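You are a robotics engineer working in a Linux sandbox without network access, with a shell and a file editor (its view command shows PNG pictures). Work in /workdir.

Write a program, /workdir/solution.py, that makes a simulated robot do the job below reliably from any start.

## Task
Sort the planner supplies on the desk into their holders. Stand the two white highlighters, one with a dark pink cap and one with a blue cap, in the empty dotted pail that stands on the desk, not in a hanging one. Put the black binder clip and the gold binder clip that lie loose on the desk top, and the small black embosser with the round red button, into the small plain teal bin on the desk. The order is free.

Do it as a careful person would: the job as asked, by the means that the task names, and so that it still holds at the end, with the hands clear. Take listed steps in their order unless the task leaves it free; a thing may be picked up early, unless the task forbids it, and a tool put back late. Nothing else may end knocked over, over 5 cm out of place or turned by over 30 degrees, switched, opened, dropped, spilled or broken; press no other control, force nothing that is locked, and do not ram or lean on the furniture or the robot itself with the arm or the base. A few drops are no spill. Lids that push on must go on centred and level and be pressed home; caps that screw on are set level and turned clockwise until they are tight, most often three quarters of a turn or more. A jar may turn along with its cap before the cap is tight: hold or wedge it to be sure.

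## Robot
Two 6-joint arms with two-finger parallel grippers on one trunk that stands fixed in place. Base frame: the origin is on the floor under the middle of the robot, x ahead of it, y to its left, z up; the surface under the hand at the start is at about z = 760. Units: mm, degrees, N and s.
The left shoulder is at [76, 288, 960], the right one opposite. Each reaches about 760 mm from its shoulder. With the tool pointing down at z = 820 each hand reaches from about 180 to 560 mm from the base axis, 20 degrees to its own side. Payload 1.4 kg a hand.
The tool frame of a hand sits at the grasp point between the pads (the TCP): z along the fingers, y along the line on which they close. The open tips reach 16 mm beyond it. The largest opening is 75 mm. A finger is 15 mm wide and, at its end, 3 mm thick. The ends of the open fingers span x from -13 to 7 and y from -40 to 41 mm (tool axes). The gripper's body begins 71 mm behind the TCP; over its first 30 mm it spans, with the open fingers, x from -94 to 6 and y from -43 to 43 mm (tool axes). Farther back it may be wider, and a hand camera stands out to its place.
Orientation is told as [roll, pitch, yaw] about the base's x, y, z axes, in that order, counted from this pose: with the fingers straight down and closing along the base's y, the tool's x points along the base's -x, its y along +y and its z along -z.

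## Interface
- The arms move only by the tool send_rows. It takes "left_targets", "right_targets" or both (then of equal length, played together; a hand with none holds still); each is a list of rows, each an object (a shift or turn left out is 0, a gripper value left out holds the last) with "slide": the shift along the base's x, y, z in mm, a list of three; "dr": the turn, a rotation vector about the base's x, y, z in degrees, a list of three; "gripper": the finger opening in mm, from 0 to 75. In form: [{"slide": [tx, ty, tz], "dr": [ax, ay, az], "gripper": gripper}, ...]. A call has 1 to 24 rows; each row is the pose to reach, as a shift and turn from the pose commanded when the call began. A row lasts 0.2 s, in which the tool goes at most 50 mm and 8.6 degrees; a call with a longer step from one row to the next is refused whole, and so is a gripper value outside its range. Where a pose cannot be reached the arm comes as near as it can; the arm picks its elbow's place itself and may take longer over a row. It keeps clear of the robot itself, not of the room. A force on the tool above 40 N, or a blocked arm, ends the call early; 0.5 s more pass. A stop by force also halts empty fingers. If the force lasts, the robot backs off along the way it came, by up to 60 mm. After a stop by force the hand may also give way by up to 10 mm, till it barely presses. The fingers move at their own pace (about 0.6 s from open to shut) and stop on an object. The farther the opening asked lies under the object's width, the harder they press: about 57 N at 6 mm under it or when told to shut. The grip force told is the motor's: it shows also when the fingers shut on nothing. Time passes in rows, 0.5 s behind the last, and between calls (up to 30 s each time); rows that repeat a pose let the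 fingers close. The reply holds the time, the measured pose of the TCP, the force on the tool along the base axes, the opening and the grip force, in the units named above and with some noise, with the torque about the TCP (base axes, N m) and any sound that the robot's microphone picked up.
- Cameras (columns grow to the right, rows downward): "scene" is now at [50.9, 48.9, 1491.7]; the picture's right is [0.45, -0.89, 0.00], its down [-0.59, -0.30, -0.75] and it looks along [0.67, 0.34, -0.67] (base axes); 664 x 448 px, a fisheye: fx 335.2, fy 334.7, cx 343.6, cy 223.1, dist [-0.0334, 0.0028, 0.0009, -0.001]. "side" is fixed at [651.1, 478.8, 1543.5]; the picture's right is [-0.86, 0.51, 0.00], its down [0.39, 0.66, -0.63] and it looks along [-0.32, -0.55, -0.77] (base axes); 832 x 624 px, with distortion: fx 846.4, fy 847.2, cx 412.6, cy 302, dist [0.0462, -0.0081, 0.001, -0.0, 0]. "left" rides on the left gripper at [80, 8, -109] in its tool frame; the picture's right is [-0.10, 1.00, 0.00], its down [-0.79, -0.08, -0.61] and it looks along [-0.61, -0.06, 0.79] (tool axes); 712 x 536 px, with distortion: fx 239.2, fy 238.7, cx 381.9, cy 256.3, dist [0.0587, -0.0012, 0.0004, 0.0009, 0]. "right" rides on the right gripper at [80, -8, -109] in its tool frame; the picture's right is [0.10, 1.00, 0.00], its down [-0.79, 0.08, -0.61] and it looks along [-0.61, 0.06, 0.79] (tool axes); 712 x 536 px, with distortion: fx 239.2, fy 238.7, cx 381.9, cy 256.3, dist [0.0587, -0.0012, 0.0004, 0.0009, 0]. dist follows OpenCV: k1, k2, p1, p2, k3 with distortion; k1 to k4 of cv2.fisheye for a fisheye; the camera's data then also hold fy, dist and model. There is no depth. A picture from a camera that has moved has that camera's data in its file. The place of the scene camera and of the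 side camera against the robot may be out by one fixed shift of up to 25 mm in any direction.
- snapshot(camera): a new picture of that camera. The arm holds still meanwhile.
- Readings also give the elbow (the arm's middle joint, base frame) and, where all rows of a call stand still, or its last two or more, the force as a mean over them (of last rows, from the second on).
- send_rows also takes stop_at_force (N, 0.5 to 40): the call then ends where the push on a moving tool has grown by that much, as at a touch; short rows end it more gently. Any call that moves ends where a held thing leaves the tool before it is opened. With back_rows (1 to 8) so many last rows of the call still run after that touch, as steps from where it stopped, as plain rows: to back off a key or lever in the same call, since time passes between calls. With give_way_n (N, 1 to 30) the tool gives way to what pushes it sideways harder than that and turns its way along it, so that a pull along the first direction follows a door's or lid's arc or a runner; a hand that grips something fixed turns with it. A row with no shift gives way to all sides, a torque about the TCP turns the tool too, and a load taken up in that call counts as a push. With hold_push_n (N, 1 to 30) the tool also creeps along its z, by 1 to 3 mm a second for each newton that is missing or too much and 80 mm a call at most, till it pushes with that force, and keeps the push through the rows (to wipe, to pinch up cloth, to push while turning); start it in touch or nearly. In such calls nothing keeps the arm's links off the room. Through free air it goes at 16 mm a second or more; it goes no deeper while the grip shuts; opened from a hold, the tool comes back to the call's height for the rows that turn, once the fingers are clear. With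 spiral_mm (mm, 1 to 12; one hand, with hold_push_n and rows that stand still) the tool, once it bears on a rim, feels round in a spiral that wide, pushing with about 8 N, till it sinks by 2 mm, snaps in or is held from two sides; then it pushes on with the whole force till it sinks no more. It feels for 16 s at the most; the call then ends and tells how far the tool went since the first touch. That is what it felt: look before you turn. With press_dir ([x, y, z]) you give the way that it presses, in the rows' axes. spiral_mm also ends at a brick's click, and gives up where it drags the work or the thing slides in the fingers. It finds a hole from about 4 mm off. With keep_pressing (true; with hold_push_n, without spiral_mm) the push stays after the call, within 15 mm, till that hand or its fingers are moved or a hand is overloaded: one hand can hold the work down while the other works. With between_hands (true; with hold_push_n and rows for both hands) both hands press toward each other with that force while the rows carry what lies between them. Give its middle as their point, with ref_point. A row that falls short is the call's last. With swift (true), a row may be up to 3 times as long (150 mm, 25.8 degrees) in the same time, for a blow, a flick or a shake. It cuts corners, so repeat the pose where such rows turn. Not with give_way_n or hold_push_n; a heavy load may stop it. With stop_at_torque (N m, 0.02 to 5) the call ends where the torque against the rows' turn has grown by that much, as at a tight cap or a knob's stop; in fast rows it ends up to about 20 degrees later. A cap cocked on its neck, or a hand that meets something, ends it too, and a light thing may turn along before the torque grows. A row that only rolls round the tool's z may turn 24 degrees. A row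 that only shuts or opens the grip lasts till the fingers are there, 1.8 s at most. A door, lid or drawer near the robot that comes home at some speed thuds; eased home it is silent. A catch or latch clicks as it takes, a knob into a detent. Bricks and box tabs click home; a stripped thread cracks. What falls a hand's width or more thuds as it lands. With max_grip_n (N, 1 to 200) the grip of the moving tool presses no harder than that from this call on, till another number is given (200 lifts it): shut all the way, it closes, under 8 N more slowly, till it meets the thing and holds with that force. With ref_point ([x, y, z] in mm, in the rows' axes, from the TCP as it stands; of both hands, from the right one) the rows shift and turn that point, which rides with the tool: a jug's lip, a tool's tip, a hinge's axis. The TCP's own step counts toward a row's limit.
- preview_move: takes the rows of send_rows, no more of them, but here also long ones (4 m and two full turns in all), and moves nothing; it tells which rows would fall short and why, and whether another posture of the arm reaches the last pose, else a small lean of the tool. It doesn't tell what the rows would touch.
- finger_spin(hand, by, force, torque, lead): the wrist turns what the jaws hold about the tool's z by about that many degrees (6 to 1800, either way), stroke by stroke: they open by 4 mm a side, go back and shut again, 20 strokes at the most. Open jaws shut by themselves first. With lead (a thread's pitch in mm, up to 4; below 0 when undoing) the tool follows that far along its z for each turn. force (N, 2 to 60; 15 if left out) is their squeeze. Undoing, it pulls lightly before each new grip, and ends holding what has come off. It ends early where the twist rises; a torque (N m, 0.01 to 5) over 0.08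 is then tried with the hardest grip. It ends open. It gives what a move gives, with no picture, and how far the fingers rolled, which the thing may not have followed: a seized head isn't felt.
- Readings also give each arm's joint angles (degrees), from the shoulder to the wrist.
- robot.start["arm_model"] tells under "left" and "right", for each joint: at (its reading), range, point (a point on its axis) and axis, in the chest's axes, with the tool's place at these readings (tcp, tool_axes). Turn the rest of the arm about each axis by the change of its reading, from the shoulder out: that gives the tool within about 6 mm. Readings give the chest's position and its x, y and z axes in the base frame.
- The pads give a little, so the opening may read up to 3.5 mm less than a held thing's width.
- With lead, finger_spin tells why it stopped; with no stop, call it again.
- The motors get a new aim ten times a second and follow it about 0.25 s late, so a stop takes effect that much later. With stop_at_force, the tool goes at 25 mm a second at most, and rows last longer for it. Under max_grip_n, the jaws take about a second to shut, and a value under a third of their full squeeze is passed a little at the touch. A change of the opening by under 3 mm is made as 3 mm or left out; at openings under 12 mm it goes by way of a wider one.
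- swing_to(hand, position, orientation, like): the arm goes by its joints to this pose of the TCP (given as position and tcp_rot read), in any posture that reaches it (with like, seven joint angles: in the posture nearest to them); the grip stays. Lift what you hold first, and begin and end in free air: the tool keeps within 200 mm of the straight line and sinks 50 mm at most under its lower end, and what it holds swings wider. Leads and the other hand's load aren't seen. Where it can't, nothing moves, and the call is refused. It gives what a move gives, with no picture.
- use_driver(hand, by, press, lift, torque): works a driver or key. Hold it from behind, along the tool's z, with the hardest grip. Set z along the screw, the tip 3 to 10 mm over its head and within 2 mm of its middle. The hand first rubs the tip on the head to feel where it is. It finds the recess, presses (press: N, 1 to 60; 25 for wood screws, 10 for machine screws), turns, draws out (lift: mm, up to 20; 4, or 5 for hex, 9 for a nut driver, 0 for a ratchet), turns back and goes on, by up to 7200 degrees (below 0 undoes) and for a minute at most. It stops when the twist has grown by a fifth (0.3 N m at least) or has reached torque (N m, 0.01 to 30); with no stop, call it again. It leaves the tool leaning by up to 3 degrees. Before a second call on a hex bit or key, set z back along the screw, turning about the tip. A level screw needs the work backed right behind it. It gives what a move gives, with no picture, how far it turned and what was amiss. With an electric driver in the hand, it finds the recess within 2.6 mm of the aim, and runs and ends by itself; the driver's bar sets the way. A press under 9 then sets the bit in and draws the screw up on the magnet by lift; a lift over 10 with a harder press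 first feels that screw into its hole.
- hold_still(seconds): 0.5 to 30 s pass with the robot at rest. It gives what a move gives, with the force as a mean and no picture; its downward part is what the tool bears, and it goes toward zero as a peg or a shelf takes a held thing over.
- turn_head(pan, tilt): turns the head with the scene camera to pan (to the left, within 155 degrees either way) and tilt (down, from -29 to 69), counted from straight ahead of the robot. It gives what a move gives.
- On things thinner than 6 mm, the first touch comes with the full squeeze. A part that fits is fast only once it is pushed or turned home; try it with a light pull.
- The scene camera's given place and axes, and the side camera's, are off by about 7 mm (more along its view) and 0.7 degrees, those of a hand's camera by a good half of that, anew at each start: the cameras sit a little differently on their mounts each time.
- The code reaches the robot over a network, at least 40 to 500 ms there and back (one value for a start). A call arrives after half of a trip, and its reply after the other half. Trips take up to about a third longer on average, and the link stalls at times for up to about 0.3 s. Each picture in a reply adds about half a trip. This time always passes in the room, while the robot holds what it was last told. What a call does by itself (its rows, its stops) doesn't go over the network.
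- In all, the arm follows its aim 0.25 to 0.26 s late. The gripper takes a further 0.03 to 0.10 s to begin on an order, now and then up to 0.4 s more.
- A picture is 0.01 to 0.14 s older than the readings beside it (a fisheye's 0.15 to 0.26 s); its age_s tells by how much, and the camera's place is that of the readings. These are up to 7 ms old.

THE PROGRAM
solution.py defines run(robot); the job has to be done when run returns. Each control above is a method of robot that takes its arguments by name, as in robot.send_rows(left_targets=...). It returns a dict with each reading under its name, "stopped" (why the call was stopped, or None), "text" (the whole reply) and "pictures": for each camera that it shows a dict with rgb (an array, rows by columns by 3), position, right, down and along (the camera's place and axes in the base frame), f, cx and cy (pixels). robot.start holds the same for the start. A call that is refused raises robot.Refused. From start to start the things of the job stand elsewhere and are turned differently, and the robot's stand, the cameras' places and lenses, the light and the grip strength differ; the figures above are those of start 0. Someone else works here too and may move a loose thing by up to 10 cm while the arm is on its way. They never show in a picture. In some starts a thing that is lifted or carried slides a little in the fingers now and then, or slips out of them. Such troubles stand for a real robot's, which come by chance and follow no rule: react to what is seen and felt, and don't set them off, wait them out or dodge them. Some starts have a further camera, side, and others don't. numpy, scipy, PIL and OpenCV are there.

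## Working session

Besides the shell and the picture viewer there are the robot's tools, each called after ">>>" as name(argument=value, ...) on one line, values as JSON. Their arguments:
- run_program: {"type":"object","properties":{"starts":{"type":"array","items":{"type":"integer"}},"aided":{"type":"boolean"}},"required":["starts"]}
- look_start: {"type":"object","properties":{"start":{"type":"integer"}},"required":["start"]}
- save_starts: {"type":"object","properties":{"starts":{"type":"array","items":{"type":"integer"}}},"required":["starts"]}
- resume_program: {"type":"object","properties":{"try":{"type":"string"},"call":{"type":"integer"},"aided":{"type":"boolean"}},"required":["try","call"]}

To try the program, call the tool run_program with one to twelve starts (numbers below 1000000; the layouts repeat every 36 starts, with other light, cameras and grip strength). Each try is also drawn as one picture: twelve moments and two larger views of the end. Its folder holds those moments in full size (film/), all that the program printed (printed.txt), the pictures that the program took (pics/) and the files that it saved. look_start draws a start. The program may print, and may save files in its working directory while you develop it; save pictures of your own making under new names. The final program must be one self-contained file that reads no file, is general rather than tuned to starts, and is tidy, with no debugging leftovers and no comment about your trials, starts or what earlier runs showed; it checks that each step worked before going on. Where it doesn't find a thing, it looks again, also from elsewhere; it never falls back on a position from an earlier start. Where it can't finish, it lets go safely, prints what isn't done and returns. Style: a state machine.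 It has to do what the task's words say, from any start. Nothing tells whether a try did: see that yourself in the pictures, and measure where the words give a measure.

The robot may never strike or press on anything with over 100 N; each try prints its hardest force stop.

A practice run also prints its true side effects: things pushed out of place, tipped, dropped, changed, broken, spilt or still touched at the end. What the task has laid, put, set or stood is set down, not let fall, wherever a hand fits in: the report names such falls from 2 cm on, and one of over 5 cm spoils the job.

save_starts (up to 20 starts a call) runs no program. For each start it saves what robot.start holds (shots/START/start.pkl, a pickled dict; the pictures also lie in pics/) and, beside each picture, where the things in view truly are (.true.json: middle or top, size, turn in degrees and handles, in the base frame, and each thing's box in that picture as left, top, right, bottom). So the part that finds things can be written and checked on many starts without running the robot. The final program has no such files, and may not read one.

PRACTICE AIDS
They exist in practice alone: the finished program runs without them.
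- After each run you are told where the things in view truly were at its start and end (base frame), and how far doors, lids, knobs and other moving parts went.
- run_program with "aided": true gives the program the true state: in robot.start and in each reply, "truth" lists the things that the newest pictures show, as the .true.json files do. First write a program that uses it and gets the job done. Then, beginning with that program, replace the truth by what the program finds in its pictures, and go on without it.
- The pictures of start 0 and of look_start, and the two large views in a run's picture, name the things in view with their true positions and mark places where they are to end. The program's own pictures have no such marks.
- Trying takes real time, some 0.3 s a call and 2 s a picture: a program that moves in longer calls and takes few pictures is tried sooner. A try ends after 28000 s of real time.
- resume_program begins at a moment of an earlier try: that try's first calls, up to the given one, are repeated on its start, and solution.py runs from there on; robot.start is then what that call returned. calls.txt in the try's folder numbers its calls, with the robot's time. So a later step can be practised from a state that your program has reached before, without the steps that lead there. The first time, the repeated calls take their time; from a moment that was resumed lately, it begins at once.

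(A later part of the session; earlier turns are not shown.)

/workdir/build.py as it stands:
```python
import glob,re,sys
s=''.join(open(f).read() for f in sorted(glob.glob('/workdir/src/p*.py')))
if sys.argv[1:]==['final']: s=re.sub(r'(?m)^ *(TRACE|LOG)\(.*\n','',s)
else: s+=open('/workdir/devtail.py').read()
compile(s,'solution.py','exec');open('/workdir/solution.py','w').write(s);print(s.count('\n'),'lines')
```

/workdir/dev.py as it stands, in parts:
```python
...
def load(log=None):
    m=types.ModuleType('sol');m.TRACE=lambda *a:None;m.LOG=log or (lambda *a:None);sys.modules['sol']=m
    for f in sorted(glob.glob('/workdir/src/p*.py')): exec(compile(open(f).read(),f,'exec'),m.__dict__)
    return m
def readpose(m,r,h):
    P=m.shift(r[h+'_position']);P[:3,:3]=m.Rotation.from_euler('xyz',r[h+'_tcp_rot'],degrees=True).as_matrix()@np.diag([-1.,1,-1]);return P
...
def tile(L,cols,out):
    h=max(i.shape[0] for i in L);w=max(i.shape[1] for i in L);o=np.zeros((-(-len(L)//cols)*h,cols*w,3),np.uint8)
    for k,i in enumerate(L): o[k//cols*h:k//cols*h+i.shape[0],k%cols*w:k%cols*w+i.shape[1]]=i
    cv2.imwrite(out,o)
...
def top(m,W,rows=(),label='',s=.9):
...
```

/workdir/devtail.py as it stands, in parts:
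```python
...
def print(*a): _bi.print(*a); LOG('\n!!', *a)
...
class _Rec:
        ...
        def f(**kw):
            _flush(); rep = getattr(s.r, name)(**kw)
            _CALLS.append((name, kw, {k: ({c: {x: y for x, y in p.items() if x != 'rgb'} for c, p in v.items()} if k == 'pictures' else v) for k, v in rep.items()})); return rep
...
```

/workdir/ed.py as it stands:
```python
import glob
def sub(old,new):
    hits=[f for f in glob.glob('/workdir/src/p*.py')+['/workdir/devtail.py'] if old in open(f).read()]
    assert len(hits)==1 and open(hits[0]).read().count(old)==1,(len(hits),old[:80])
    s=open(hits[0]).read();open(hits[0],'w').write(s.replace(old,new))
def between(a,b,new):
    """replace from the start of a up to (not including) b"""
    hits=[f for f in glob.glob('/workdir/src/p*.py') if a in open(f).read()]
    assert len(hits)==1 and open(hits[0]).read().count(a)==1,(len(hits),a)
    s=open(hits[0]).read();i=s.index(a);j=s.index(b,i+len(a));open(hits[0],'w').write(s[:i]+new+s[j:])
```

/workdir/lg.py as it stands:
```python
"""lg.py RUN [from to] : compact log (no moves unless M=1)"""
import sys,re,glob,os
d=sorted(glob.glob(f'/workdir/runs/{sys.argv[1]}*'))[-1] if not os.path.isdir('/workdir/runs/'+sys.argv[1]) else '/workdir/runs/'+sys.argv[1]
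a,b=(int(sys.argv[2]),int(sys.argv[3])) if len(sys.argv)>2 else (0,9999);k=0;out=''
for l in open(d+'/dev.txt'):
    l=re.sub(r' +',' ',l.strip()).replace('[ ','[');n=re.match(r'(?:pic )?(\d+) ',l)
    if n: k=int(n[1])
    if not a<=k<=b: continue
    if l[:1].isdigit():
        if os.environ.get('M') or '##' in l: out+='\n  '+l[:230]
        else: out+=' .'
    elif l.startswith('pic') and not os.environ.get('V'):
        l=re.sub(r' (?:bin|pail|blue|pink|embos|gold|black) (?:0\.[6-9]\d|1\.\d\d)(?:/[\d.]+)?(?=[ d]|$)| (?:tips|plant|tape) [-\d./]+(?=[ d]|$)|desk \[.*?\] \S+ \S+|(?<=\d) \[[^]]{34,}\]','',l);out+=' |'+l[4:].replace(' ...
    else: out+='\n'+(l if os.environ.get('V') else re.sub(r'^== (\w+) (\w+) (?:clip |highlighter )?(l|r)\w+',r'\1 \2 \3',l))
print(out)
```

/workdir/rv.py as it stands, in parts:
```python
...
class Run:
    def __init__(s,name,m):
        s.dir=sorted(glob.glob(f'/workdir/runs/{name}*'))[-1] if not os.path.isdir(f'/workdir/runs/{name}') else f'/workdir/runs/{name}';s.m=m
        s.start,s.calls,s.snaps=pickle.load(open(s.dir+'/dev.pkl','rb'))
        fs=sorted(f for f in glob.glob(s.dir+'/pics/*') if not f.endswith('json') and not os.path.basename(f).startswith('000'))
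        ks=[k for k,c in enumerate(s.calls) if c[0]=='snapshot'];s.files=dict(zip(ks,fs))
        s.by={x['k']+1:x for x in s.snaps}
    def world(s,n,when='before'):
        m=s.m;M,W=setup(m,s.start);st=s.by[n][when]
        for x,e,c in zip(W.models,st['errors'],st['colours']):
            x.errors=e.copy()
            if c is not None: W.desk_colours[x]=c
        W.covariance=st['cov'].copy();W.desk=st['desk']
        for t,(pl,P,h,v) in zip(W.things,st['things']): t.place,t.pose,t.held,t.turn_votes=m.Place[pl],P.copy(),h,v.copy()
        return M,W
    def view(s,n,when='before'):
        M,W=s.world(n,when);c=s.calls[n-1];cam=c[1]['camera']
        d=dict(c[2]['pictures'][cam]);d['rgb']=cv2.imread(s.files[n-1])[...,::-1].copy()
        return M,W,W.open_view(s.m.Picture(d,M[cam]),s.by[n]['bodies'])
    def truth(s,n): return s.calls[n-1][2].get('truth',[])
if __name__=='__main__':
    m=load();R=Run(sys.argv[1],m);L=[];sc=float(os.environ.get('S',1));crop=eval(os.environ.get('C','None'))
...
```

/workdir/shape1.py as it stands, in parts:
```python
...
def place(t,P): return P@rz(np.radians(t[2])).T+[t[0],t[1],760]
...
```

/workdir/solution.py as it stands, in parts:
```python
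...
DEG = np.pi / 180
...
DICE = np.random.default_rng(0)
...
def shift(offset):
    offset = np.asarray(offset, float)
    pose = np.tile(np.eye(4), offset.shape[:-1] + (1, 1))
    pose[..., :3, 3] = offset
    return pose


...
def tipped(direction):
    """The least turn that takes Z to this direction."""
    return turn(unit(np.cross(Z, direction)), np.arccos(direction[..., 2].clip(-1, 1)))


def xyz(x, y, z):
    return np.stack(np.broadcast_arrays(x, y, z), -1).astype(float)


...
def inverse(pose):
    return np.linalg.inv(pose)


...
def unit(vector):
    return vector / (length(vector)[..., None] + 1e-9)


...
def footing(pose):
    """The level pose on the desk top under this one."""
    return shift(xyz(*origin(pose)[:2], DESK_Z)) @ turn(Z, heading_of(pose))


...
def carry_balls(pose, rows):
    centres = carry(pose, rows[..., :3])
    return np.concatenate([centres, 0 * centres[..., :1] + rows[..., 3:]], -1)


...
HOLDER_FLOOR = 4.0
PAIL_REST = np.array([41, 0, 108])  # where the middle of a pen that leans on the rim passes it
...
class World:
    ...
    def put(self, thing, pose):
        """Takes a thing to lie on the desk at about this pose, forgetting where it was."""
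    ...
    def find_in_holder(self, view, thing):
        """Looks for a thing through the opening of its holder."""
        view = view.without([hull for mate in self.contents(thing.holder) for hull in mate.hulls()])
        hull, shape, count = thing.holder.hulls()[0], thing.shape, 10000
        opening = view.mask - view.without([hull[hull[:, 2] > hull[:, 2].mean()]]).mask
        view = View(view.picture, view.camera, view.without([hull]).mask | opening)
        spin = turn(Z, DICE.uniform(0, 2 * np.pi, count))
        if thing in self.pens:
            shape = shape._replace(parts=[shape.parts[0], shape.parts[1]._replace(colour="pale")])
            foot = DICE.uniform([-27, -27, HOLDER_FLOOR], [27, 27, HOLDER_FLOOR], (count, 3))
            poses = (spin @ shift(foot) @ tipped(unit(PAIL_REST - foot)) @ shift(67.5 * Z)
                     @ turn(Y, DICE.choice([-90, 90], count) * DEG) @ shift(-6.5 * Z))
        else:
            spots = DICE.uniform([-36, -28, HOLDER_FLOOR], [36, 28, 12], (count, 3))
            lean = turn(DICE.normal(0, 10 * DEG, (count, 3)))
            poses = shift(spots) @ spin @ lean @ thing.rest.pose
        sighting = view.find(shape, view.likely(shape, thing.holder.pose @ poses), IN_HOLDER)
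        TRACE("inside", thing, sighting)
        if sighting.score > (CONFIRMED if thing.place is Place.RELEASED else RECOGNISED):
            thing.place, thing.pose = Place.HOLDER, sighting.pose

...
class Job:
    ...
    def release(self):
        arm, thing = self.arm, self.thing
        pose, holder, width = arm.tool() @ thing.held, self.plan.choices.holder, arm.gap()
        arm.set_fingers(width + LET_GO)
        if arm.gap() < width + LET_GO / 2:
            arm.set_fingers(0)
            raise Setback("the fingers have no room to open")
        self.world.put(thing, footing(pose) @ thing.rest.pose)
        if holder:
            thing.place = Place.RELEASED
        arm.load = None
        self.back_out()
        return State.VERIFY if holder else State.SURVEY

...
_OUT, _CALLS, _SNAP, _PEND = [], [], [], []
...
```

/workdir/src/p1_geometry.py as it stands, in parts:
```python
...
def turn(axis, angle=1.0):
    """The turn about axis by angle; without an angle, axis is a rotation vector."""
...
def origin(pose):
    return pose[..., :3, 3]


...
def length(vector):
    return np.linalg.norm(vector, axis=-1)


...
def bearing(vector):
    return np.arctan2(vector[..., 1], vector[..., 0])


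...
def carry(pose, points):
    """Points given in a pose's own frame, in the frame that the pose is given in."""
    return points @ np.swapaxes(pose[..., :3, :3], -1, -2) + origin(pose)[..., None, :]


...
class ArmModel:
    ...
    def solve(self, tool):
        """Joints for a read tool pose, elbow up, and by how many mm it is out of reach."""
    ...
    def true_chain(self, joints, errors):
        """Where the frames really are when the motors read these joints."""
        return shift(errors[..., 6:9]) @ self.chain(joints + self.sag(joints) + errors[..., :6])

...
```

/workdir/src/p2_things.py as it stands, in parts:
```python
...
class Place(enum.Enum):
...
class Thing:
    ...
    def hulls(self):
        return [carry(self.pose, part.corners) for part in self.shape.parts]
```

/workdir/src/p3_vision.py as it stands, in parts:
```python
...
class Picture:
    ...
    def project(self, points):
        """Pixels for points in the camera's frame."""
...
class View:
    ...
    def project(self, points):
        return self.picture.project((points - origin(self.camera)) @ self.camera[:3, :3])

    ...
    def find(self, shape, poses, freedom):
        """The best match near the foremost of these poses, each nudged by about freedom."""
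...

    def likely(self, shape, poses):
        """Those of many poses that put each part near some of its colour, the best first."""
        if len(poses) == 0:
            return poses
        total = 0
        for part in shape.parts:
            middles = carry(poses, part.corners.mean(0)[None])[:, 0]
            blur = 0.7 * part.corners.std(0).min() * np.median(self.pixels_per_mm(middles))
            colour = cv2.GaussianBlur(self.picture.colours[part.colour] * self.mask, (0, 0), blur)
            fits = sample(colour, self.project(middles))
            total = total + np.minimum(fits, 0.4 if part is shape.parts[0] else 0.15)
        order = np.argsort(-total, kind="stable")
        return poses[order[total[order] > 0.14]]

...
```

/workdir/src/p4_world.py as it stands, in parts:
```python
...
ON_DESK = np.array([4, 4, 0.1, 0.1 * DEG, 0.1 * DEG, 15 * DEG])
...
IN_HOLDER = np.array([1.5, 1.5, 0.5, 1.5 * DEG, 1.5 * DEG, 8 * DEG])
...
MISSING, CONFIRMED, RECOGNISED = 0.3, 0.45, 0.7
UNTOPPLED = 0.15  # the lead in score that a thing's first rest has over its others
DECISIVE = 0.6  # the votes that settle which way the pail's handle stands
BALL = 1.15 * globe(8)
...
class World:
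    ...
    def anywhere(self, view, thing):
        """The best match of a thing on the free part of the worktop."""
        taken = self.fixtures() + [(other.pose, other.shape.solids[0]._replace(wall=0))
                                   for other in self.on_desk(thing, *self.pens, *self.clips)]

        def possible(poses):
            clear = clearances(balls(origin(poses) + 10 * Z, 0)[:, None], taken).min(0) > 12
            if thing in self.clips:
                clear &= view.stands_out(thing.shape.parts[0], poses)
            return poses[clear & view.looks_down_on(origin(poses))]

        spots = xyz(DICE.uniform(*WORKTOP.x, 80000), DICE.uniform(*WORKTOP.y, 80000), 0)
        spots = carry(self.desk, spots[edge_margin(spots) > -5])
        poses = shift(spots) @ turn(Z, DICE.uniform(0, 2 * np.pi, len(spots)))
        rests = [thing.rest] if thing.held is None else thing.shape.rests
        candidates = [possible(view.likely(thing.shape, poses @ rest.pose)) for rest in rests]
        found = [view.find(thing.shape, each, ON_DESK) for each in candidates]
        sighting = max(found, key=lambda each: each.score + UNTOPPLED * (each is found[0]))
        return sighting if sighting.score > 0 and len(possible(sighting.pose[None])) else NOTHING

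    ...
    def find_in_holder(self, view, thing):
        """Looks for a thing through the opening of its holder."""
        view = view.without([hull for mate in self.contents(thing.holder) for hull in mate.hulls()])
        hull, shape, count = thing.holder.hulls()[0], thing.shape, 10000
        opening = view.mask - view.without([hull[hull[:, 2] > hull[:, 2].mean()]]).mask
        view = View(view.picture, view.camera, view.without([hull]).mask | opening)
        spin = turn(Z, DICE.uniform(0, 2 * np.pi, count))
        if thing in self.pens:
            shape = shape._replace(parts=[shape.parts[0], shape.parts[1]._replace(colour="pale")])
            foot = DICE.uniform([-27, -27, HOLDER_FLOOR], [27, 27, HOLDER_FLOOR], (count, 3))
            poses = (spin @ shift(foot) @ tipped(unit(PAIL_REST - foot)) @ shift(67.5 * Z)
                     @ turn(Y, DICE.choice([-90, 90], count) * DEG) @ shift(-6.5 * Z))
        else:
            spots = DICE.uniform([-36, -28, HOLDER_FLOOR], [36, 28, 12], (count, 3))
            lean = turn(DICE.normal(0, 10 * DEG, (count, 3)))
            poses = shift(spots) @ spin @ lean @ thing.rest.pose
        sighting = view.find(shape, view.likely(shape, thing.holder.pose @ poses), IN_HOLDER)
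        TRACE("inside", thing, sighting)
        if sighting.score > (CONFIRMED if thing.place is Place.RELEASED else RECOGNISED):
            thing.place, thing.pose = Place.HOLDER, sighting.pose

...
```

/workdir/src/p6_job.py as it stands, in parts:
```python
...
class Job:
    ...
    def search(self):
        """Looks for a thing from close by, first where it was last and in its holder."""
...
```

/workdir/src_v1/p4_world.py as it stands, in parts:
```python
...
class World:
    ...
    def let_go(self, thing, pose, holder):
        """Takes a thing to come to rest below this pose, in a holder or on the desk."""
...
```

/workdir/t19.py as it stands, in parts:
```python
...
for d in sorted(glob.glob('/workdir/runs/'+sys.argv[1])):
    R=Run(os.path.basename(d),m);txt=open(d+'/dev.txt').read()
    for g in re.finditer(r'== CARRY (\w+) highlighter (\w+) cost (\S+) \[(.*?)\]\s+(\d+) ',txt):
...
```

```bash
cd /workdir && M=1 python3 lg.py 022_start170 166 211 | grep -v "^SIGHT\|^CARRY" | cut -c1-120; OMP_NUM_THREADS=1 N=2 S=1 python3 rv.py 022_start170 166 194 199 205
```

```text
 |166R held:pink 0.59>0.71 [0.1 0.9 -3.1 -0.2 2.4 0.8]
  167 r t324 n19 at[575.7 -95. 1029.5] lag[-0.5 2.9 2.8] F[2 3 2] g11.8
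LOWER pink r |168R held:pink 0.49>0.54 [0.6 0.4 -0. -0. -0. 0.1] |169S cost 0.72 0.73
  170 r t327 n5 at[578.2 -106. 1001.9] lag[1.3 1.2 4.9] F[0 1 2] g11.8 err[1.6 -1.8 2.1]
  171 r t329 n7 at[577.3 -115.1 960.1] lag[1.7 1.6 12. ] F[1 0 2] g11.8 err[0. 0.2 7.5]
  172 r t331 n7 at[574.7 -99.1 1003.2] lag[-0.7 -0. -10.8] F[0 -1 -4] g11.8 err[-1.5 -1.3 -23.5]
  173 r t337 n22 at[505.8 -56.9 965.1] lag[0.5 -0.6 3.2] F[3 2 1] g11.8 |174R held:pink 0.79>0.83 [0.7 0.1 0.2 -0.1 -0.5
  175 r t343 n20 at[576.8 -92.4 1021.2] lag[1.1 3.8 -6.5] F[1 1 -1] g11.8
LOWER pink r |176R held:pink 0.50>0.55 [1.3 0.2 0.1 0.2 0.2 -0. ] |177S cost 0.63 0.63
  178 r t346 n4 at[575. -103.7 1012.1] lag[-0.7 2.6 4.8] F[-4 -1 3] g11.8 err[-1.5 -1. 11.3]
  179 r t348 n7 at[580.2 -114.5 960.6] lag[2.8 2.2 11.6] F[0 0 2] g11.8 err[2.7 -0.7 7.1]
  180 r t350 n7 at[573.7 -99.3 1004.5] lag[-0.7 -1.2 -10.9] F[2 1 -4] g11.8 err[-2.3 -2.9 -23.3]
  181 r t354 n15 at[479.6 47.5 952.7] lag[-2.6 1.7 -0.8] F[-6 -4 -2] g11.8
  182 r t358 n15 at[542.5 -263.4 997.8] lag[-1.1 1.7 1.4] F[-8 3 -3] g11.8 |183R held:pink 0.56>0.59 [-0.1 -0.1 0.1 0. 0
  184 r t364 n20 at[571.2 -96.6 1026.9] lag[-5.1 -0.4 -1.6] F[-7 -5 2] g11.8
LOWER pink r |185R held:pink 0.40>0.40 [0.1 0.1 -0.1 0. -0. 0. ] |186S cost 0.58 0.6
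  187 r t367 n5 at[581.5 -100.6 1008.4] lag[-0.7 1.2 5.7] F[0 1 2] g11.8 err[4.6 1.5 6.9]
  188 r t369 n7 at[580.4 -113.3 959.8] lag[2.4 0.6 11.1] F[0 0 2] g11.8 err[2.4 -0.9 5.6]
  189 r t371 n7 at[575.9 -97.6 1004.5] lag[1.1 -1.4 -12.2] F[0 -1 -4] g11.8 err[-0.3 -1.5 -24. ]
  190 r t375 n14 at[472.8 26.5 972. ] lag[-1.7 -1. -11.1] F[-1 -1 -3] g11.8
  191 r t379 n14 at[471.2 -174.7 959.1] lag[-1. -0.9 -8.4] F[0 -1 -3] g11.8 |192R held:pink 0.76>0.79 [-0.1 -0.2 0.4 0. 
  193 r t385 n20 at[574.7 -91.8 1020.4] lag[-0.3 3.5 -8.2] F[1 2 -1] g11.8
LOWER pink r |194R held:pink 0.55>0.58 [0.1 0.2 -0.6 0.1 0.3 0. ] |195S cost 0.55 0.58
  196 r t388 n4 at[575.4 -96.2 1025.9] lag[-0.2 2.6 -10.9] F[1 1 -2] g11.8 err[-0. -1. -2.8]
  197 r t389 n5 at[576.4 -101.2 1016.6] lag[-0.8 2.5 4.2] F[0 0 3] g11.8 err[0.1 0.3 15. ]
  198 r t392 n8 at[579.9 -113.2 960.5] lag[1.8 1.7 10.1] F[-1 0 4] g11.8 err[2. -1.1 6.1] |199R |200S cost 0.58 0.59
  201 r t394 n4 at[578.8 -113.4 957.3] lag[2.9 0.4 13. ] F[1 1 2] g11.8 err[1.1 -1.4 2.9]
  202 r t396 n7 at[576.9 -121.5 901.3] lag[1.8 1.4 4. ] F[2 2 1] g11.8 err[-2.2 0.6 -8.6]
  203 r t398 n4 at[578.9 -125.7 891.7] lag[1.3 1.6 2. ] F[1 1 4] g11.8 err[-0.7 0.1 -2. ]
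  204 r t399 n4 at[579.1 -125.8 893.4] lag[0.8 1.6 1.8] F[1 0 2] g11.8 err[-0.5 0. -0.3] |205R plant 0.80(15) cost 0.59 
  206 r t401 n4 at[578.5 -128.4 892.7] lag[-0.6 -2.1 1. ] F[-2 -2 2] g11.8 err[-1.5 -3.7 -0.9]
  207 r t403 n4 at[579.3 -124.5 893.3] lag[-1.3 -1.9 0.7] F[-2 -2 1] g11.8 err[-0.7 0.2 -0.3]
RELEASE pink r
  208 r t404 n2 at[579.3 -124.4 893.3] lag[-1.3 -1.8 0.7] F[-2 -1 0] g20.8
  209 r t407 n11 at[577.6 -92.7 1017.4] lag[0.6 0.5 -11.1] F[0 -1 -4] g20.8 err[2.2 2.6 -11.3]
VERIFY pink r
  210 r t410 n9 at[469.6 -162.9 969.8] lag[-0.2 1.4 -7.4] F[-4 -2 -4] g75.0 |211R pail 1.19(24) inside:pink 0.55 plant 1
SURVEY pink r
```

View /workdir/v/a.png

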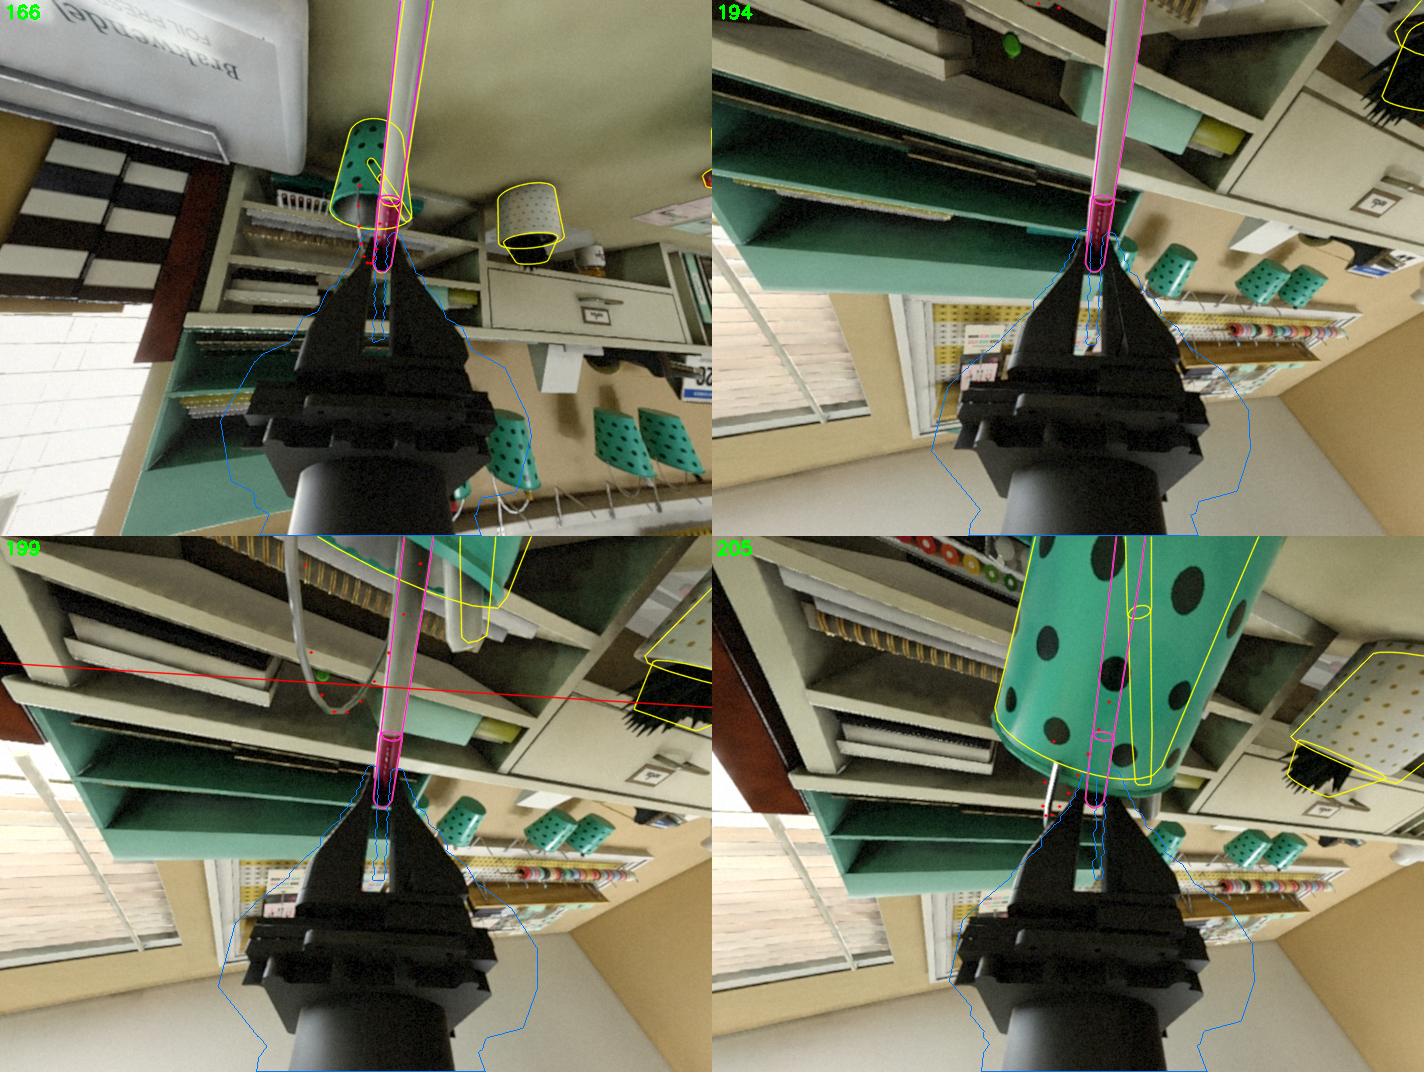

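```bash
cd /workdir && cat > tmp.py <<'EOF'
from rv import *
m=load();R=Run(sys.argv[1],m)
np.set_printoptions(precision=0,suppress=True)
for n in map(int,sys.argv[2:]):
    M,W=R.world(n,'after');print(n)
    P=m.origin(W.pail.pose)*[1,1,0]
    for t in W.pens:
        pose=t.pose
        if t.place==m.Place.HAND:
            h=os.environ.get('H','right');k=max(j for j in range(n) if R.calls[j][0]=='send_rows');mod=M[h];pose=mod.true_chain(mod.solve(readpose(m,R.calls[k][2],h))[0],mod.errors)[-1]@t.held
        e=m.carry(pose,np.array([[-67.5,0,6.5],[0,0,6.5],[67.5,0,6.5]]))-P
        print('  est',t.name[:4],t.place.name,e[0],e[1],e[2],'elev',np.degrees(np.arcsin(abs(pose[2,0]))).round())
    print('  pail est',P)
    print('  true',[(u['name'][:6],u['centre'],u['yaw'],u.get('tilt'),u.get('foot_top_z')) for u in R.truth(n) if u['name'] in('highlighter','dotted pail') and u['centre'][2]<1000 and u['centre'][0]<700])
EOF
python3 tmp.py 022_start170 150 161 164 166 169 195 200 211
```

```text
150
  est blue HOLDER [ 35.   2. 765.] [  2.  19. 821.] [-31.  36. 878.] elev 57.0
  est pink DESK [-115.   50.  766.] [-119.  117.  766.] [-123.  184.  766.] elev 0.0
  pail est [ 606. -142.    0.]
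  true [('highli', [491.0, -23.0, 766.0], 93.0, 0, [760.0, 773.0]), ('highli', [598.0, -132.0, 825.0], 132.0, 94, [764.0, 886.0])]
161
  est blue HOLDER [ 35.   2. 765.] [  2.  19. 821.] [-31.  36. 878.] elev 57.0
  est pink DESK [-115.   50.  766.] [-119.  117.  766.] [-123.  184.  766.] elev 0.0
  pail est [ 606. -142.    0.]
  true [('highli', [491.0, -23.0, 766.0], 93.0, 0, [760.0, 773.0]), ('highli', [598.0, -132.0, 825.0], 132.0, 94, [764.0, 886.0]), ('dotted', [610.0, -139.0, 845.0], 31.0, 0, [760.0, 930.0])]
164
  est blue HOLDER [ 36.   2. 765.] [  2.  19. 821.] [-31.  36. 878.] elev 57.0
  est pink HAND [-117.   59.  827.] [-121.  126.  827.] [-124.  194.  826.] elev 0.0
  pail est [ 606. -142.    0.]
  true [('highli', [489.0, -14.0, 828.0], 92.0, 1, [821.0, 835.0]), ('highli', [598.0, -132.0, 825.0], 132.0, 94, [764.0, 886.0]), ('dotted', [610.0, -139.0, 845.0], 31.0, 0, [760.0, 930.0])]
166
  est blue HOLDER [ 36.   2. 765.] [  2.  19. 821.] [-31.  36. 878.] elev 57.0
  est pink HAND [-118.  -21.  959.] [-171.  -33.  918.] [-223.  -45.  877.] elev 37.0
  pail est [ 606. -142.    0.]
  true [('highli', [439.0, -171.0, 916.0], -167.0, 40, [868.0, 965.0]), ('highli', [598.0, -132.0, 825.0], 132.0, 94, [764.0, 886.0]), ('dotted', [610.0, -139.0, 845.0], 31.0, 0, [760.0, 930.0])]
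169
  est blue HOLDER [ 36.   2. 765.] [  2.  19. 821.] [-31.  36. 878.] elev 57.0
  est pink HAND [ -22.   51. 1042.] [-20.  39. 975.] [-18.  27. 909.] elev 79.0
  pail est [ 606. -142.    0.]
  true [('highli', [590.0, -98.0, 979.0], -65.0, 93, [912.0, 1047.0]), ('highli', [598.0, -132.0, 825.0], 132.0, 94, [764.0, 886.0]), ('dotted', [610.0, -139.0, 845.0], 31.0, 0, [760.0, 930.0])]
195
  est blue HOLDER [ 36.   1. 765.] [  3.  18. 821.] [-30.  34. 878.] elev 57.0
  est pink HAND [ -22.   54. 1031.] [-22.  39. 966.] [-21.  24. 900.] elev 77.0
  pail est [ 605. -141.    0.]
  true [('highli', [585.0, -92.0, 968.0], -76.0, 90, [901.0, 1035.0]), ('highli', [593.0, -131.0, 825.0], 130.0, 81, [763.0, 886.0]), ('dotted', [606.0, -135.0, 845.0], 33.0, 0, [760.0, 930.0])]
200
  est blue HOLDER [ 36.   0. 765.] [  3.  17. 821.] [-30.  34. 878.] elev 57.0
  est pink HAND [-17.  32. 972.] [-15.  18. 906.] [-13.   3. 840.] elev 78.0
  pail est [ 605. -140.    0.]
  true [('highli', [593.0, -114.0, 909.0], -69.0, 92, [841.0, 976.0]), ('highli', [592.0, -131.0, 825.0], 130.0, 82, [763.0, 886.0]), ('dotted', [606.0, -135.0, 845.0], 33.0, 0, [760.0, 930.0])]
211
  est blue HOLDER [ 37.  -0. 765.] [  4.  17. 821.] [-29.  33. 878.] elev 57.0
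  est pink HOLDER [  5. -32. 764.] [ 26. -15. 826.] [ 47.   2. 888.] elev 67.0
  pail est [ 604. -140.    0.]
  true [('highli', [587.0, -107.0, 828.0], -68.0, 97, [763.0, 894.0]), ('highli', [573.0, -116.0, 828.0], 107.0, 84, [763.0, 893.0]), ('dotted', [595.0, -128.0, 845.0], 29.0, 0, [760.0, 930.0])]
```

```bash
cd /workdir && cat > t21.py <<'EOF'
"""first pen in the pail: true foot in the frame of its top; where it was let go; the error of the estimate"""
from rv import *
import re
m=load();np.set_printoptions(precision=0,suppress=True);E=[]
def true_pen(R,n0,n1):
    pail=[u for n in range(1,n1) for u in R.truth(n) if u['name']=='dotted pail' and u['centre'][2]<900][-1];P=np.array(pail['centre'])*[1,1,0]
    u=[u for n in range(n0,n1) for u in R.truth(n) if u['name']=='highlighter' and 800<u['centre'][2]<850 and np.hypot(*(u['centre']-P)[:2])<50][-1]
    c=u['centre']-P;h=np.ptp(u['foot_top_z']);e=np.linspace(40,86,200)*m.DEG;e=e[abs(135*np.sin(e)+8*np.cos(e)-h).argmin()]
    d=np.r_[np.cos(e)*np.array([np.cos(u['yaw']*m.DEG),np.sin(u['yaw']*m.DEG)]),np.sin(e)]
    d=min((d,d*[-1,-1,1]),key=lambda d:abs(np.hypot(*(c+d*(868-c[2])/d[2])[:2])-41))
    return c,d
if __name__=='__main__':
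  for dd in sorted(glob.glob('/workdir/runs/'+sys.argv[1])):
    R=Run(os.path.basename(dd),m);txt=open(dd+'/dev.txt').read()
    g=re.search(r'== RELEASE (\w+) highlighter (\w+)\s+(\d+) [^=]*== VERIFY[^=]*pic (\d+)',txt);k,n=int(g[3]),int(g[4])
    c,d=true_pen(R,n,n+20);foot=c-67*d;top=c+d*(868-c[2])/d[2];a=m.bearing(top)
    M,W=R.world(n,'after');t=[p for p in W.pens if p.name.startswith(g[1])][0];P=m.origin(W.pail.pose)*[1,1,0]
    if os.environ.get('RE'):
        M,W,v=R.view(n,'after');t=[p for p in W.pens if p.name.startswith(g[1])][0];t.place=m.Place.RELEASED;W.find_in_holder(v,t)
    est=m.carry(t.pose,np.array([[0,0,6.5]]))[0]-P
    mod=M[g[2]];let=m.carry(mod.true_chain(mod.solve(readpose(m,R.calls[k-2][2] if R.calls[k-2][0]=='send_rows' else R.calls[k-1][2],g[2]))[0],mod.errors)[-1]@t.held,np.array([[-67,0,6.5],[67,0,6.5]]))-P
    let=let[let[:,2].argsort()];T=m.turn(m.Z,-a);f=lambda p:m.carry(T,np.atleast_2d(p))[:,:2].ravel()
    E.append(np.hypot(*(est-c)[:2]))
    if not os.environ.get('RE'): print(dd[14:].replace('_start',' '),'top',round(np.hypot(*top[:2])),round(a/m.DEG),'foot',f(foot),'let go foot,top',f(let),'est err',f(est-c))
    else: print(t.place.name[0],round(E[-1]),end=' ')
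  print(np.mean(E))
EOF
OMP_NUM_THREADS=1 python3 t21.py '0[12][28]*'
```

```text
012 100 top 36 172 foot [7. 2.] let go foot,top [13.  1. 24.  2.] est err [-35. -12.]
012 101 top 35 56 foot [-1.  3.] let go foot,top [-6. -4. 24. 14.] est err [-2. -8.]
012 103 top 34 178 foot [ 5. -1.] let go foot,top [ -3. -11.  29.   1.] est err [-12.   9.]
012 90 top 37 165 foot [ 7. -1.] let go foot,top [ 6. -3. 25.  2.] est err [ 7. 13.]
012 91 top 37 -135 foot [-1. -4.] let go foot,top [  3.  10.  25. -14.] est err [10. -6.]
012 92 top 35 -75 foot [-14.  11.] let go foot,top [-13.  -1.  26.   3.] est err [-2. -2.]
012 93 top 36 -16 foot [29. -3.] let go foot,top [20. 12. 41.  2.] est err [-1.  2.]
012 94 top 33 -112 foot [-4. 13.] let go foot,top [ 4. -5. 30. 19.] est err [ -3. -11.]
012 96 top 36 146 foot [3. 1.] let go foot,top [  2.   1.  26. -11.] est err [  1. -13.]
012 97 top 34 127 foot [-7.  7.] let go foot,top [-4. 13. 26. -4.] est err [10.  8.]
012 98 top 32 112 foot [20. -4.] let go foot,top [ 5.  1. 29. -5.] est err [-40.  -5.]
012 99 top 32 72 foot [25.  0.] let go foot,top [ 6.  6. 37.  4.] est err [  6. -12.]
018 108 top 36 180 foot [3. 3.] let go foot,top [ 1.  1. 24. 12.] est err [8. 7.]
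018 109 top 36 -133 foot [ 6. -4.] let go foot,top [ -3. -17.  26.  -4.] est err [-10.  -3.]
018 112 top 35 -176 foot [  7. -18.] let go foot,top [  1. -23.  16. -24.] est err [-25.  18.]
018 119 top 22 27 foot [12.  8.] let go foot,top [18.  4. 31. 13.] est err [-1.  1.]
018 120 top 35 -157 foot [  4. -11.] let go foot,top [ -5. -17.  24. -15.] est err [ 1. 14.]
018 122 top 34 -133 foot [-11.  -1.] let go foot,top [-15.  -0.  17.  12.] est err [ 5. -3.]
018 124 top 33 -152 foot [ -2. -10.] let go foot,top [ -2. -12.  18.  -7.] est err [ 9. -0.]
018 127 top 37 -170 foot [-5. -1.] let go foot,top [-5. -4. 22. 16.] est err [6. 7.]
018 128 top 39 76 foot [9. 1.] let go foot,top [ 3.  2. 32.  0.] est err [-2. -5.]
018 131 top 33 -175 foot [23.  7.] let go foot,top [ 9. 21. 37. 10.] est err [-1.  2.]
018 138 top 32 -167 foot [-14.  10.] let go foot,top [-10.   9. -12.  33.] est err [ 0. -5.]
018 139 top 35 -166 foot [14.  4.] let go foot,top [ 1.  2. 28.  3.] est err [-13.  23.]
022 146 top 34 166 foot [5. 5.] let go foot,top [ 0. 12. 26. -4.] est err [4. 9.]
022 148 top 36 131 foot [23. -1.] let go foot,top [21.  2. 37.  2.] est err [-12. -10.]
022 149 top 33 131 foot [21.  2.] let go foot,top [10.  9. 29. -7.] est err [1. 5.]
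022 153 top 33 66 foot [26. -1.] let go foot,top [ 9.  3. 33. 10.] est err [-8. -6.]
022 158 top 36 -106 foot [-17.  12.] let go foot,top [-15.   6.  22.   4.] est err [  2. -12.]
022 160 top 37 -131 foot [12.  0.] let go foot,top [ 3. -4. 29. -1.] est err [ 7. -8.]
022 163 top 30 -162 foot [18. -3.] let go foot,top [ 2.  4. 29.  0.] est err [11. -1.]
022 164 top 34 -106 foot [-23.   1.] let go foot,top [-15.  -2.  20.  13.] est err [ 3. -8.]
022 168 top 35 110 foot [17. -8.] let go foot,top [ 12. -14.  30.   3.] est err [ 7. 10.]
022 170 top 37 139 foot [-19.   6.] let go foot,top [ -7.  -6.  19. -12.] est err [ -3. -18.]
022 175 top 36 167 foot [11. -2.] let go foot,top [  6. -15.  29.  -3.] est err [-25. -33.]
022 179 top 33 26 foot [14.  8.] let go foot,top [ 5. 18. 29. 17.] est err [ 10. -13.]
13.42205619047505
```

```bash
cd /workdir && python3 - <<'EOF'
from ed import *
sub("""            foot = DICE.uniform([-27, -27, HOLDER_FLOOR], [27, 27, HOLDER_FLOOR], (count, 3))
            poses = (spin @ shift(foot) @ tipped(unit(PAIL_REST - foot)) @ shift(67.5 * Z)
                     @ turn(Y, DICE.choice([-90, 90], count) * DEG) @ shift(-6.5 * Z))
""","""            let_go = carry_balls(inverse(thing.holder.pose) @ thing.pose, shape.balls)
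            landing = let_go[let_go[:, 2].argmin(), :2].clip(-20, 20)
            foot = xyz(*DICE.normal(landing, 6, (count, 2)).T, HOLDER_FLOOR)
            lean = tipped(unit(origin(spin @ shift(PAIL_REST)) - foot))
            either_end = turn(Y, DICE.choice([-90, 90], count) * DEG) @ shift(-6.5 * Z)
            poses = shift(foot) @ lean @ shift(67.5 * Z) @ either_end
""")
sub("""        self.world.put(thing, footing(pose) @ thing.rest.pose)
        if holder:
            thing.place = Place.RELEASED
""","""        if holder:
            thing.place, thing.pose = Place.RELEASED, pose
        else:
            self.world.put(thing, footing(pose) @ thing.rest.pose)
""")
s=open('t21.py').read()
s=s.replace("t.place=m.Place.RELEASED;W.find_in_holder(v,t)","t.place=m.Place.RELEASED;mod=M[g[2]];t.pose=mod.true_chain(mod.solve(readpose(m,R.calls[k-1][2],g[2]))[0],mod.errors)[-1]@t.held;W.find_in_holder(v,t);sc=m._OUT[-1][-4:]+'/'+re.search(r'pic %d .*inside:\\w+ (\\S{4})'%n,txt)[1]").replace("print(t.place.name[0],round(E[-1]),end=' ')","print(sc,round(E[-1]),end='; ')")
open('t21.py','w').write(s)
EOF
python3 build.py; RE=1 OMP_NUM_THREADS=1 python3 t21.py '0[12][28]*'; sed -i 's/DICE.normal(landing, 6,/DICE.normal(landing, 3,/' solution.py;  RE=1 OMP_NUM_THREADS=1 python3 t21.py '0[12][28]*'; grep -n "def load" -A6 dev.py
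```

```text
1727 lines
3:def load(log=None):
4-    m=types.ModuleType('sol');m.TRACE=lambda *a:None;m.LOG=log or (lambda *a:None);sys.modules['sol']=m
5-    for f in sorted(glob.glob('/workdir/src/p*.py')): exec(compile(open(f).read(),f,'exec'),m.__dict__)
6-    return m
7-def readpose(m,r,h):
8-    P=m.shift(r[h+'_position']);P[:3,:3]=m.Rotation.from_euler('xyz',r[h+'_tcp_rot'],degrees=True).as_matrix()@np.diag([-1.,1,-1]);return P
9-def setup(m,start):Traceback (most recent call last):
  File "/workdir/t21.py", line 19, in <module>
    M,W,v=R.view(n,'after');t=[p for p in W.pens if p.name.startswith(g[1])][0];t.place=m.Place.RELEASED;mod=M[g[2]];t.pose=mod.true_chain(mod.solve(readpose(m,R.calls[k-1][2],g[2]))[0],mod.errors)[-1]@t.held;W.find_in_holder(v,t);sc=m._OUT[-1][-4:]+'/'+re.search(r'pic %d .*inside:\w+ (\S{4})'%n,txt)[1]
                                                                                                                                                                                                                                          ^^^^^^
AttributeError: module 'sol' has no attribute '_OUT'
Traceback (most recent call last):
  File "/workdir/t21.py", line 19, in <module>
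    M,W,v=R.view(n,'after');t=[p for p in W.pens if p.name.startswith(g[1])][0];t.place=m.Place.RELEASED;mod=M[g[2]];t.pose=mod.true_chain(mod.solve(readpose(m,R.calls[k-1][2],g[2]))[0],mod.errors)[-1]@t.held;W.find_in_holder(v,t);sc=m._OUT[-1][-4:]+'/'+re.search(r'pic %d .*inside:\w+ (\S{4})'%n,txt)[1]
                                                                                                                                                                                                                                          ^^^^^^
AttributeError: module 'sol' has no attribute '_OUT'
```

```bash
cd /workdir && sed -i "s/sc=m._OUT\[-1\]\[-4:\]/sc='%.2f'%S[-1]/; s/^m=load();/m=load();S=[];m.TRACE=lambda k,t,*a:k=='inside' and S.append(a[0].score);/" t21.py; RE=1 OMP_NUM_THREADS=1 python3 t21.py '0[12][28]*'; sed -i 's/DICE.normal(landing, 6,/DICE.normal(landing, 3,/' src/p4_world.py;  RE=1 OMP_NUM_THREADS=1 python3 t21.py '0[12][28]*'
```

```text
0.47/0.51 31; 0.65/0.64 7; 0.56/0.70 16; 0.96/0.93 6; 0.58/0.68 10; 0.85/0.83 4; 0.63/0.61 5; 0.72/0.79 16; 0.75/0.74 4; 0.71/0.66 11; 0.49/0.51 41; 0.45/0.50 5; 0.83/0.86 7; 0.29/0.35 15; 0.66/0.63 3; 0.61/0.67 7; 0.73/0.91 3; 0.73/0.74 4; 0.73/0.73 6; 0.95/0.86 6; 0.72/0.73 6; 0.65/0.62 3; 0.66/0.88 8; 0.57/0.54 21; 0.87/0.87 8; 0.85/0.79 8; 0.84/0.93 5; 0.62/0.61 9; 0.63/0.61 9; 0.86/0.88 7; 0.86/0.87 6; 0.63/0.62 9; 0.95/0.98 10; 0.49/0.60 22; 0.52/0.53 35; 0.85/0.88 1; 10.316305209828721
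0.32/0.51 7; 0.67/0.64 6; 0.54/0.70 20; 0.91/0.93 3; 0.61/0.68 5; 0.83/0.83 6; 0.63/0.61 4; 0.72/0.79 12; 0.76/0.74 4; 0.72/0.66 9; 0.39/0.51 10; 0.46/0.50 5; 0.80/0.86 5; 0.29/0.35 15; 0.59/0.63 4; 0.62/0.67 11; 0.77/0.91 3; 0.70/0.74 5; 0.75/0.73 6; 0.95/0.86 7; 0.70/0.73 6; 0.64/0.62 2; 0.65/0.88 8; 0.57/0.54 28; 0.86/0.87 5; 0.88/0.79 7; 0.83/0.93 5; 0.55/0.61 9; 0.60/0.61 9; 0.88/0.88 4; 0.83/0.87 7; 0.59/0.62 3; 0.97/0.98 9; 0.48/0.60 20; 0.53/0.53 36; 0.84/0.88 2; 8.605862810959033
```

```bash
cd /workdir && sed -i 's/DICE.normal(landing, 3,/DICE.normal(landing, 4,/' src/p4_world.py; cat > tmp.py <<'EOF'
from t21 import *
L=[]
for name in sys.argv[1:]:
    R=Run(name,m);txt=open(R.dir+'/dev.txt').read()
    g=re.search(r'== RELEASE (\w+) highlighter (\w+)\s+(\d+) [^=]*== VERIFY[^=]*?pic (\d+)',txt);k,n=int(g[3]),int(g[4])
    M,W,v=R.view(n,'after');t=[p for p in W.pens if p.name.startswith(g[1])][0];t.place=m.Place.RELEASED;mod=M[g[2]];t.pose=mod.true_chain(mod.solve(readpose(m,R.calls[k-1][2],g[2]))[0],mod.errors)[-1]@t.held;W.find_in_holder(v,t)
    c=v.project(m.origin(W.pail.pose)+100*m.Z).astype(int);r=60;Z=3
    im=cv2.resize(cv2.imread(R.files[n-1])[c[1]-r:c[1]+r,c[0]-r:c[0]+r],None,fx=Z,fy=Z,interpolation=cv2.INTER_CUBIC)
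    for h in t.hulls(): cv2.polylines(im,[cv2.convexHull(((v.project(h)-c+r+.5)*Z).astype(np.int32))],True,(0,255,255),1)
    cv2.putText(im,f'{name[9:]} {S[-1]:.2f}',(4,18),0,.6,(0,255,0),2);L.append(im)
tile(L,4,'/workdir/v/a.png')
EOF
OMP_NUM_THREADS=1 python3 tmp.py 012_start100 012_start103 012_start98 012_start99 018_start109 018_start139 022_start170 022_start175
```

```text
(no output)
```

View /workdir/v/a.png

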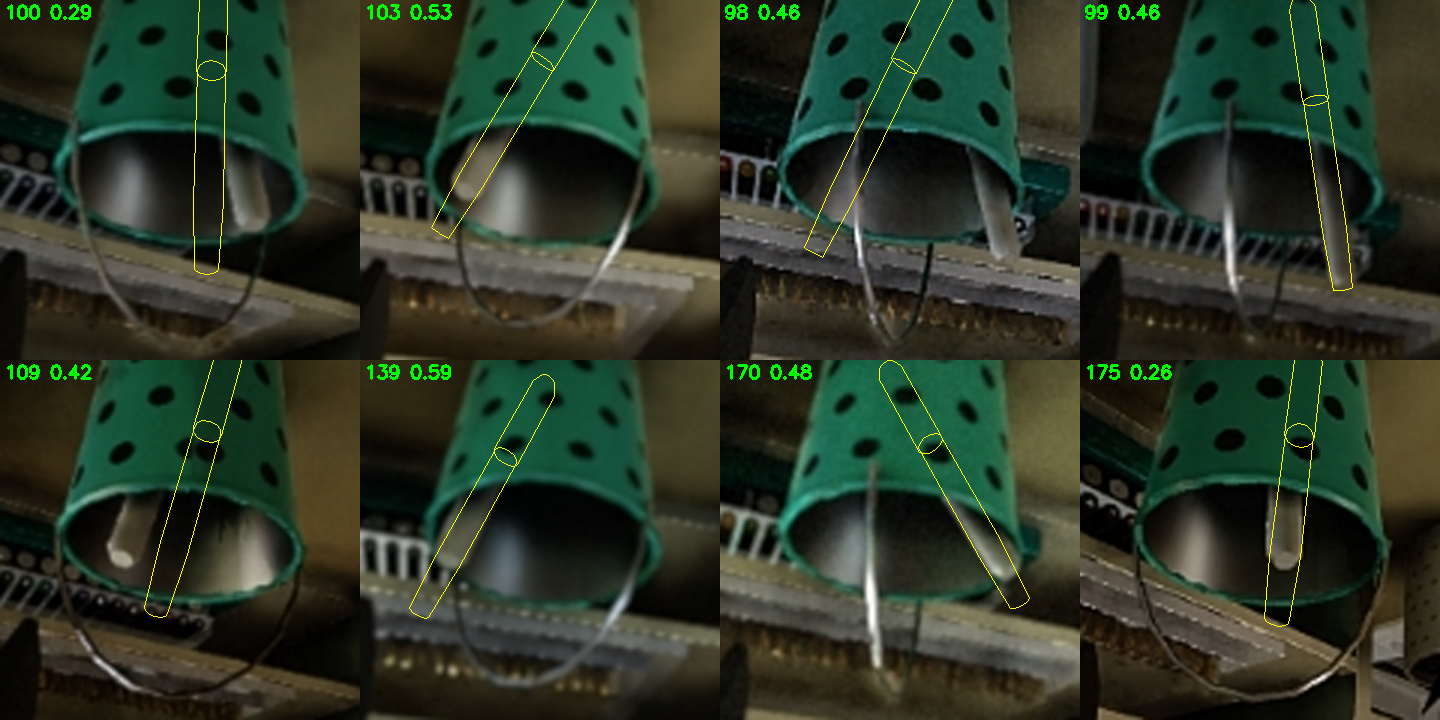

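```bash
cd /workdir && python3 - <<'EOF'
from ed import *
between("            let_go = carry_balls(inverse","        else:\n            spots = DICE.uniform([-36","""            foot = DICE.uniform([-27, -27, HOLDER_FLOOR], [27, 27, HOLDER_FLOOR], (count, 3))
            poses = (spin @ shift(foot) @ tipped(unit(PAIL_REST - foot)) @ shift(67.5 * Z)
                     @ turn(Y, DICE.choice([-90, 90], count) * DEG) @ shift(-6.5 * Z))
""")
sub("""        sighting = view.find(shape, view.likely(shape, thing.holder.pose @ poses), IN_HOLDER)
""","""        poses = thing.holder.pose @ poses
        strayed = length(carry_balls(poses, shape.balls) - carry_balls(thing.pose, shape.balls))
        as_let_go = poses[np.argsort(strayed.max(1))[:200]]
        sighting = view.find_among(shape, [as_let_go, view.likely(shape, poses)], IN_HOLDER)
""")
sub("""        found = [view.find(thing.shape, each, ON_DESK) for each in candidates]
        sighting = max(found, key=lambda each: each.score + UNTOPPLED * (each is found[0]))
""","""        sighting = view.find_among(thing.shape, candidates, ON_DESK)
""")
sub("""UNTOPPLED = 0.15  # the lead in score that a thing's first rest has over its others
""","")
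sub("""    def likely(self, shape, poses):""","""    def find_among(self, shape, groups, freedom):
        \"\"\"The match from the first group of poses, unless another's is clearly better.\"\"\"
        found = [self.find(shape, poses, freedom) for poses in groups]
        return max(found, key=lambda each: each.score + 0.15 * (each is found[0]))

    def likely(self, shape, poses):""")
EOF
python3 build.py; sed -i "s/== VERIFY\[^=\]\*pic/== VERIFY[^=]*?pic/" t21.py; RE=1 OMP_NUM_THREADS=1 python3 t21.py '0[12][28]*';OMP_NUM_THREADS=1 python3 tmp.py 012_start100 012_start103 012_start98 012_start99 018_start109 018_start139 022_start170 022_start175
```

```text
1730 lines
0.41/0.51 7; 0.68/0.64 8; 0.55/0.70 9; 0.97/0.93 11; 0.60/0.68 14; 0.83/0.83 4; 0.64/0.61 5; 0.62/0.79 21; 0.37/0.42 11; 0.71/0.66 10; 0.57/0.51 19; 0.46/0.50 4; 0.82/0.86 10; 0.61/0.43 4; 0.67/0.63 10; 0.68/0.67 2; 0.84/0.91 18; 0.66/0.74 18; 0.73/0.73 15; 0.90/0.86 10; 0.74/0.73 6; 0.61/0.62 1; 0.66/0.88 9; 0.55/0.54 4; 0.88/0.87 11; 0.81/0.79 6; 0.84/0.93 6; 0.53/0.61 10; 0.60/0.61 18; 0.86/0.88 10; 0.88/0.87 11; 0.53/0.62 6; 0.97/0.98 9; 0.46/0.60 20; 0.74/0.34 0; 0.85/0.88 2; 9.40722712858598
```

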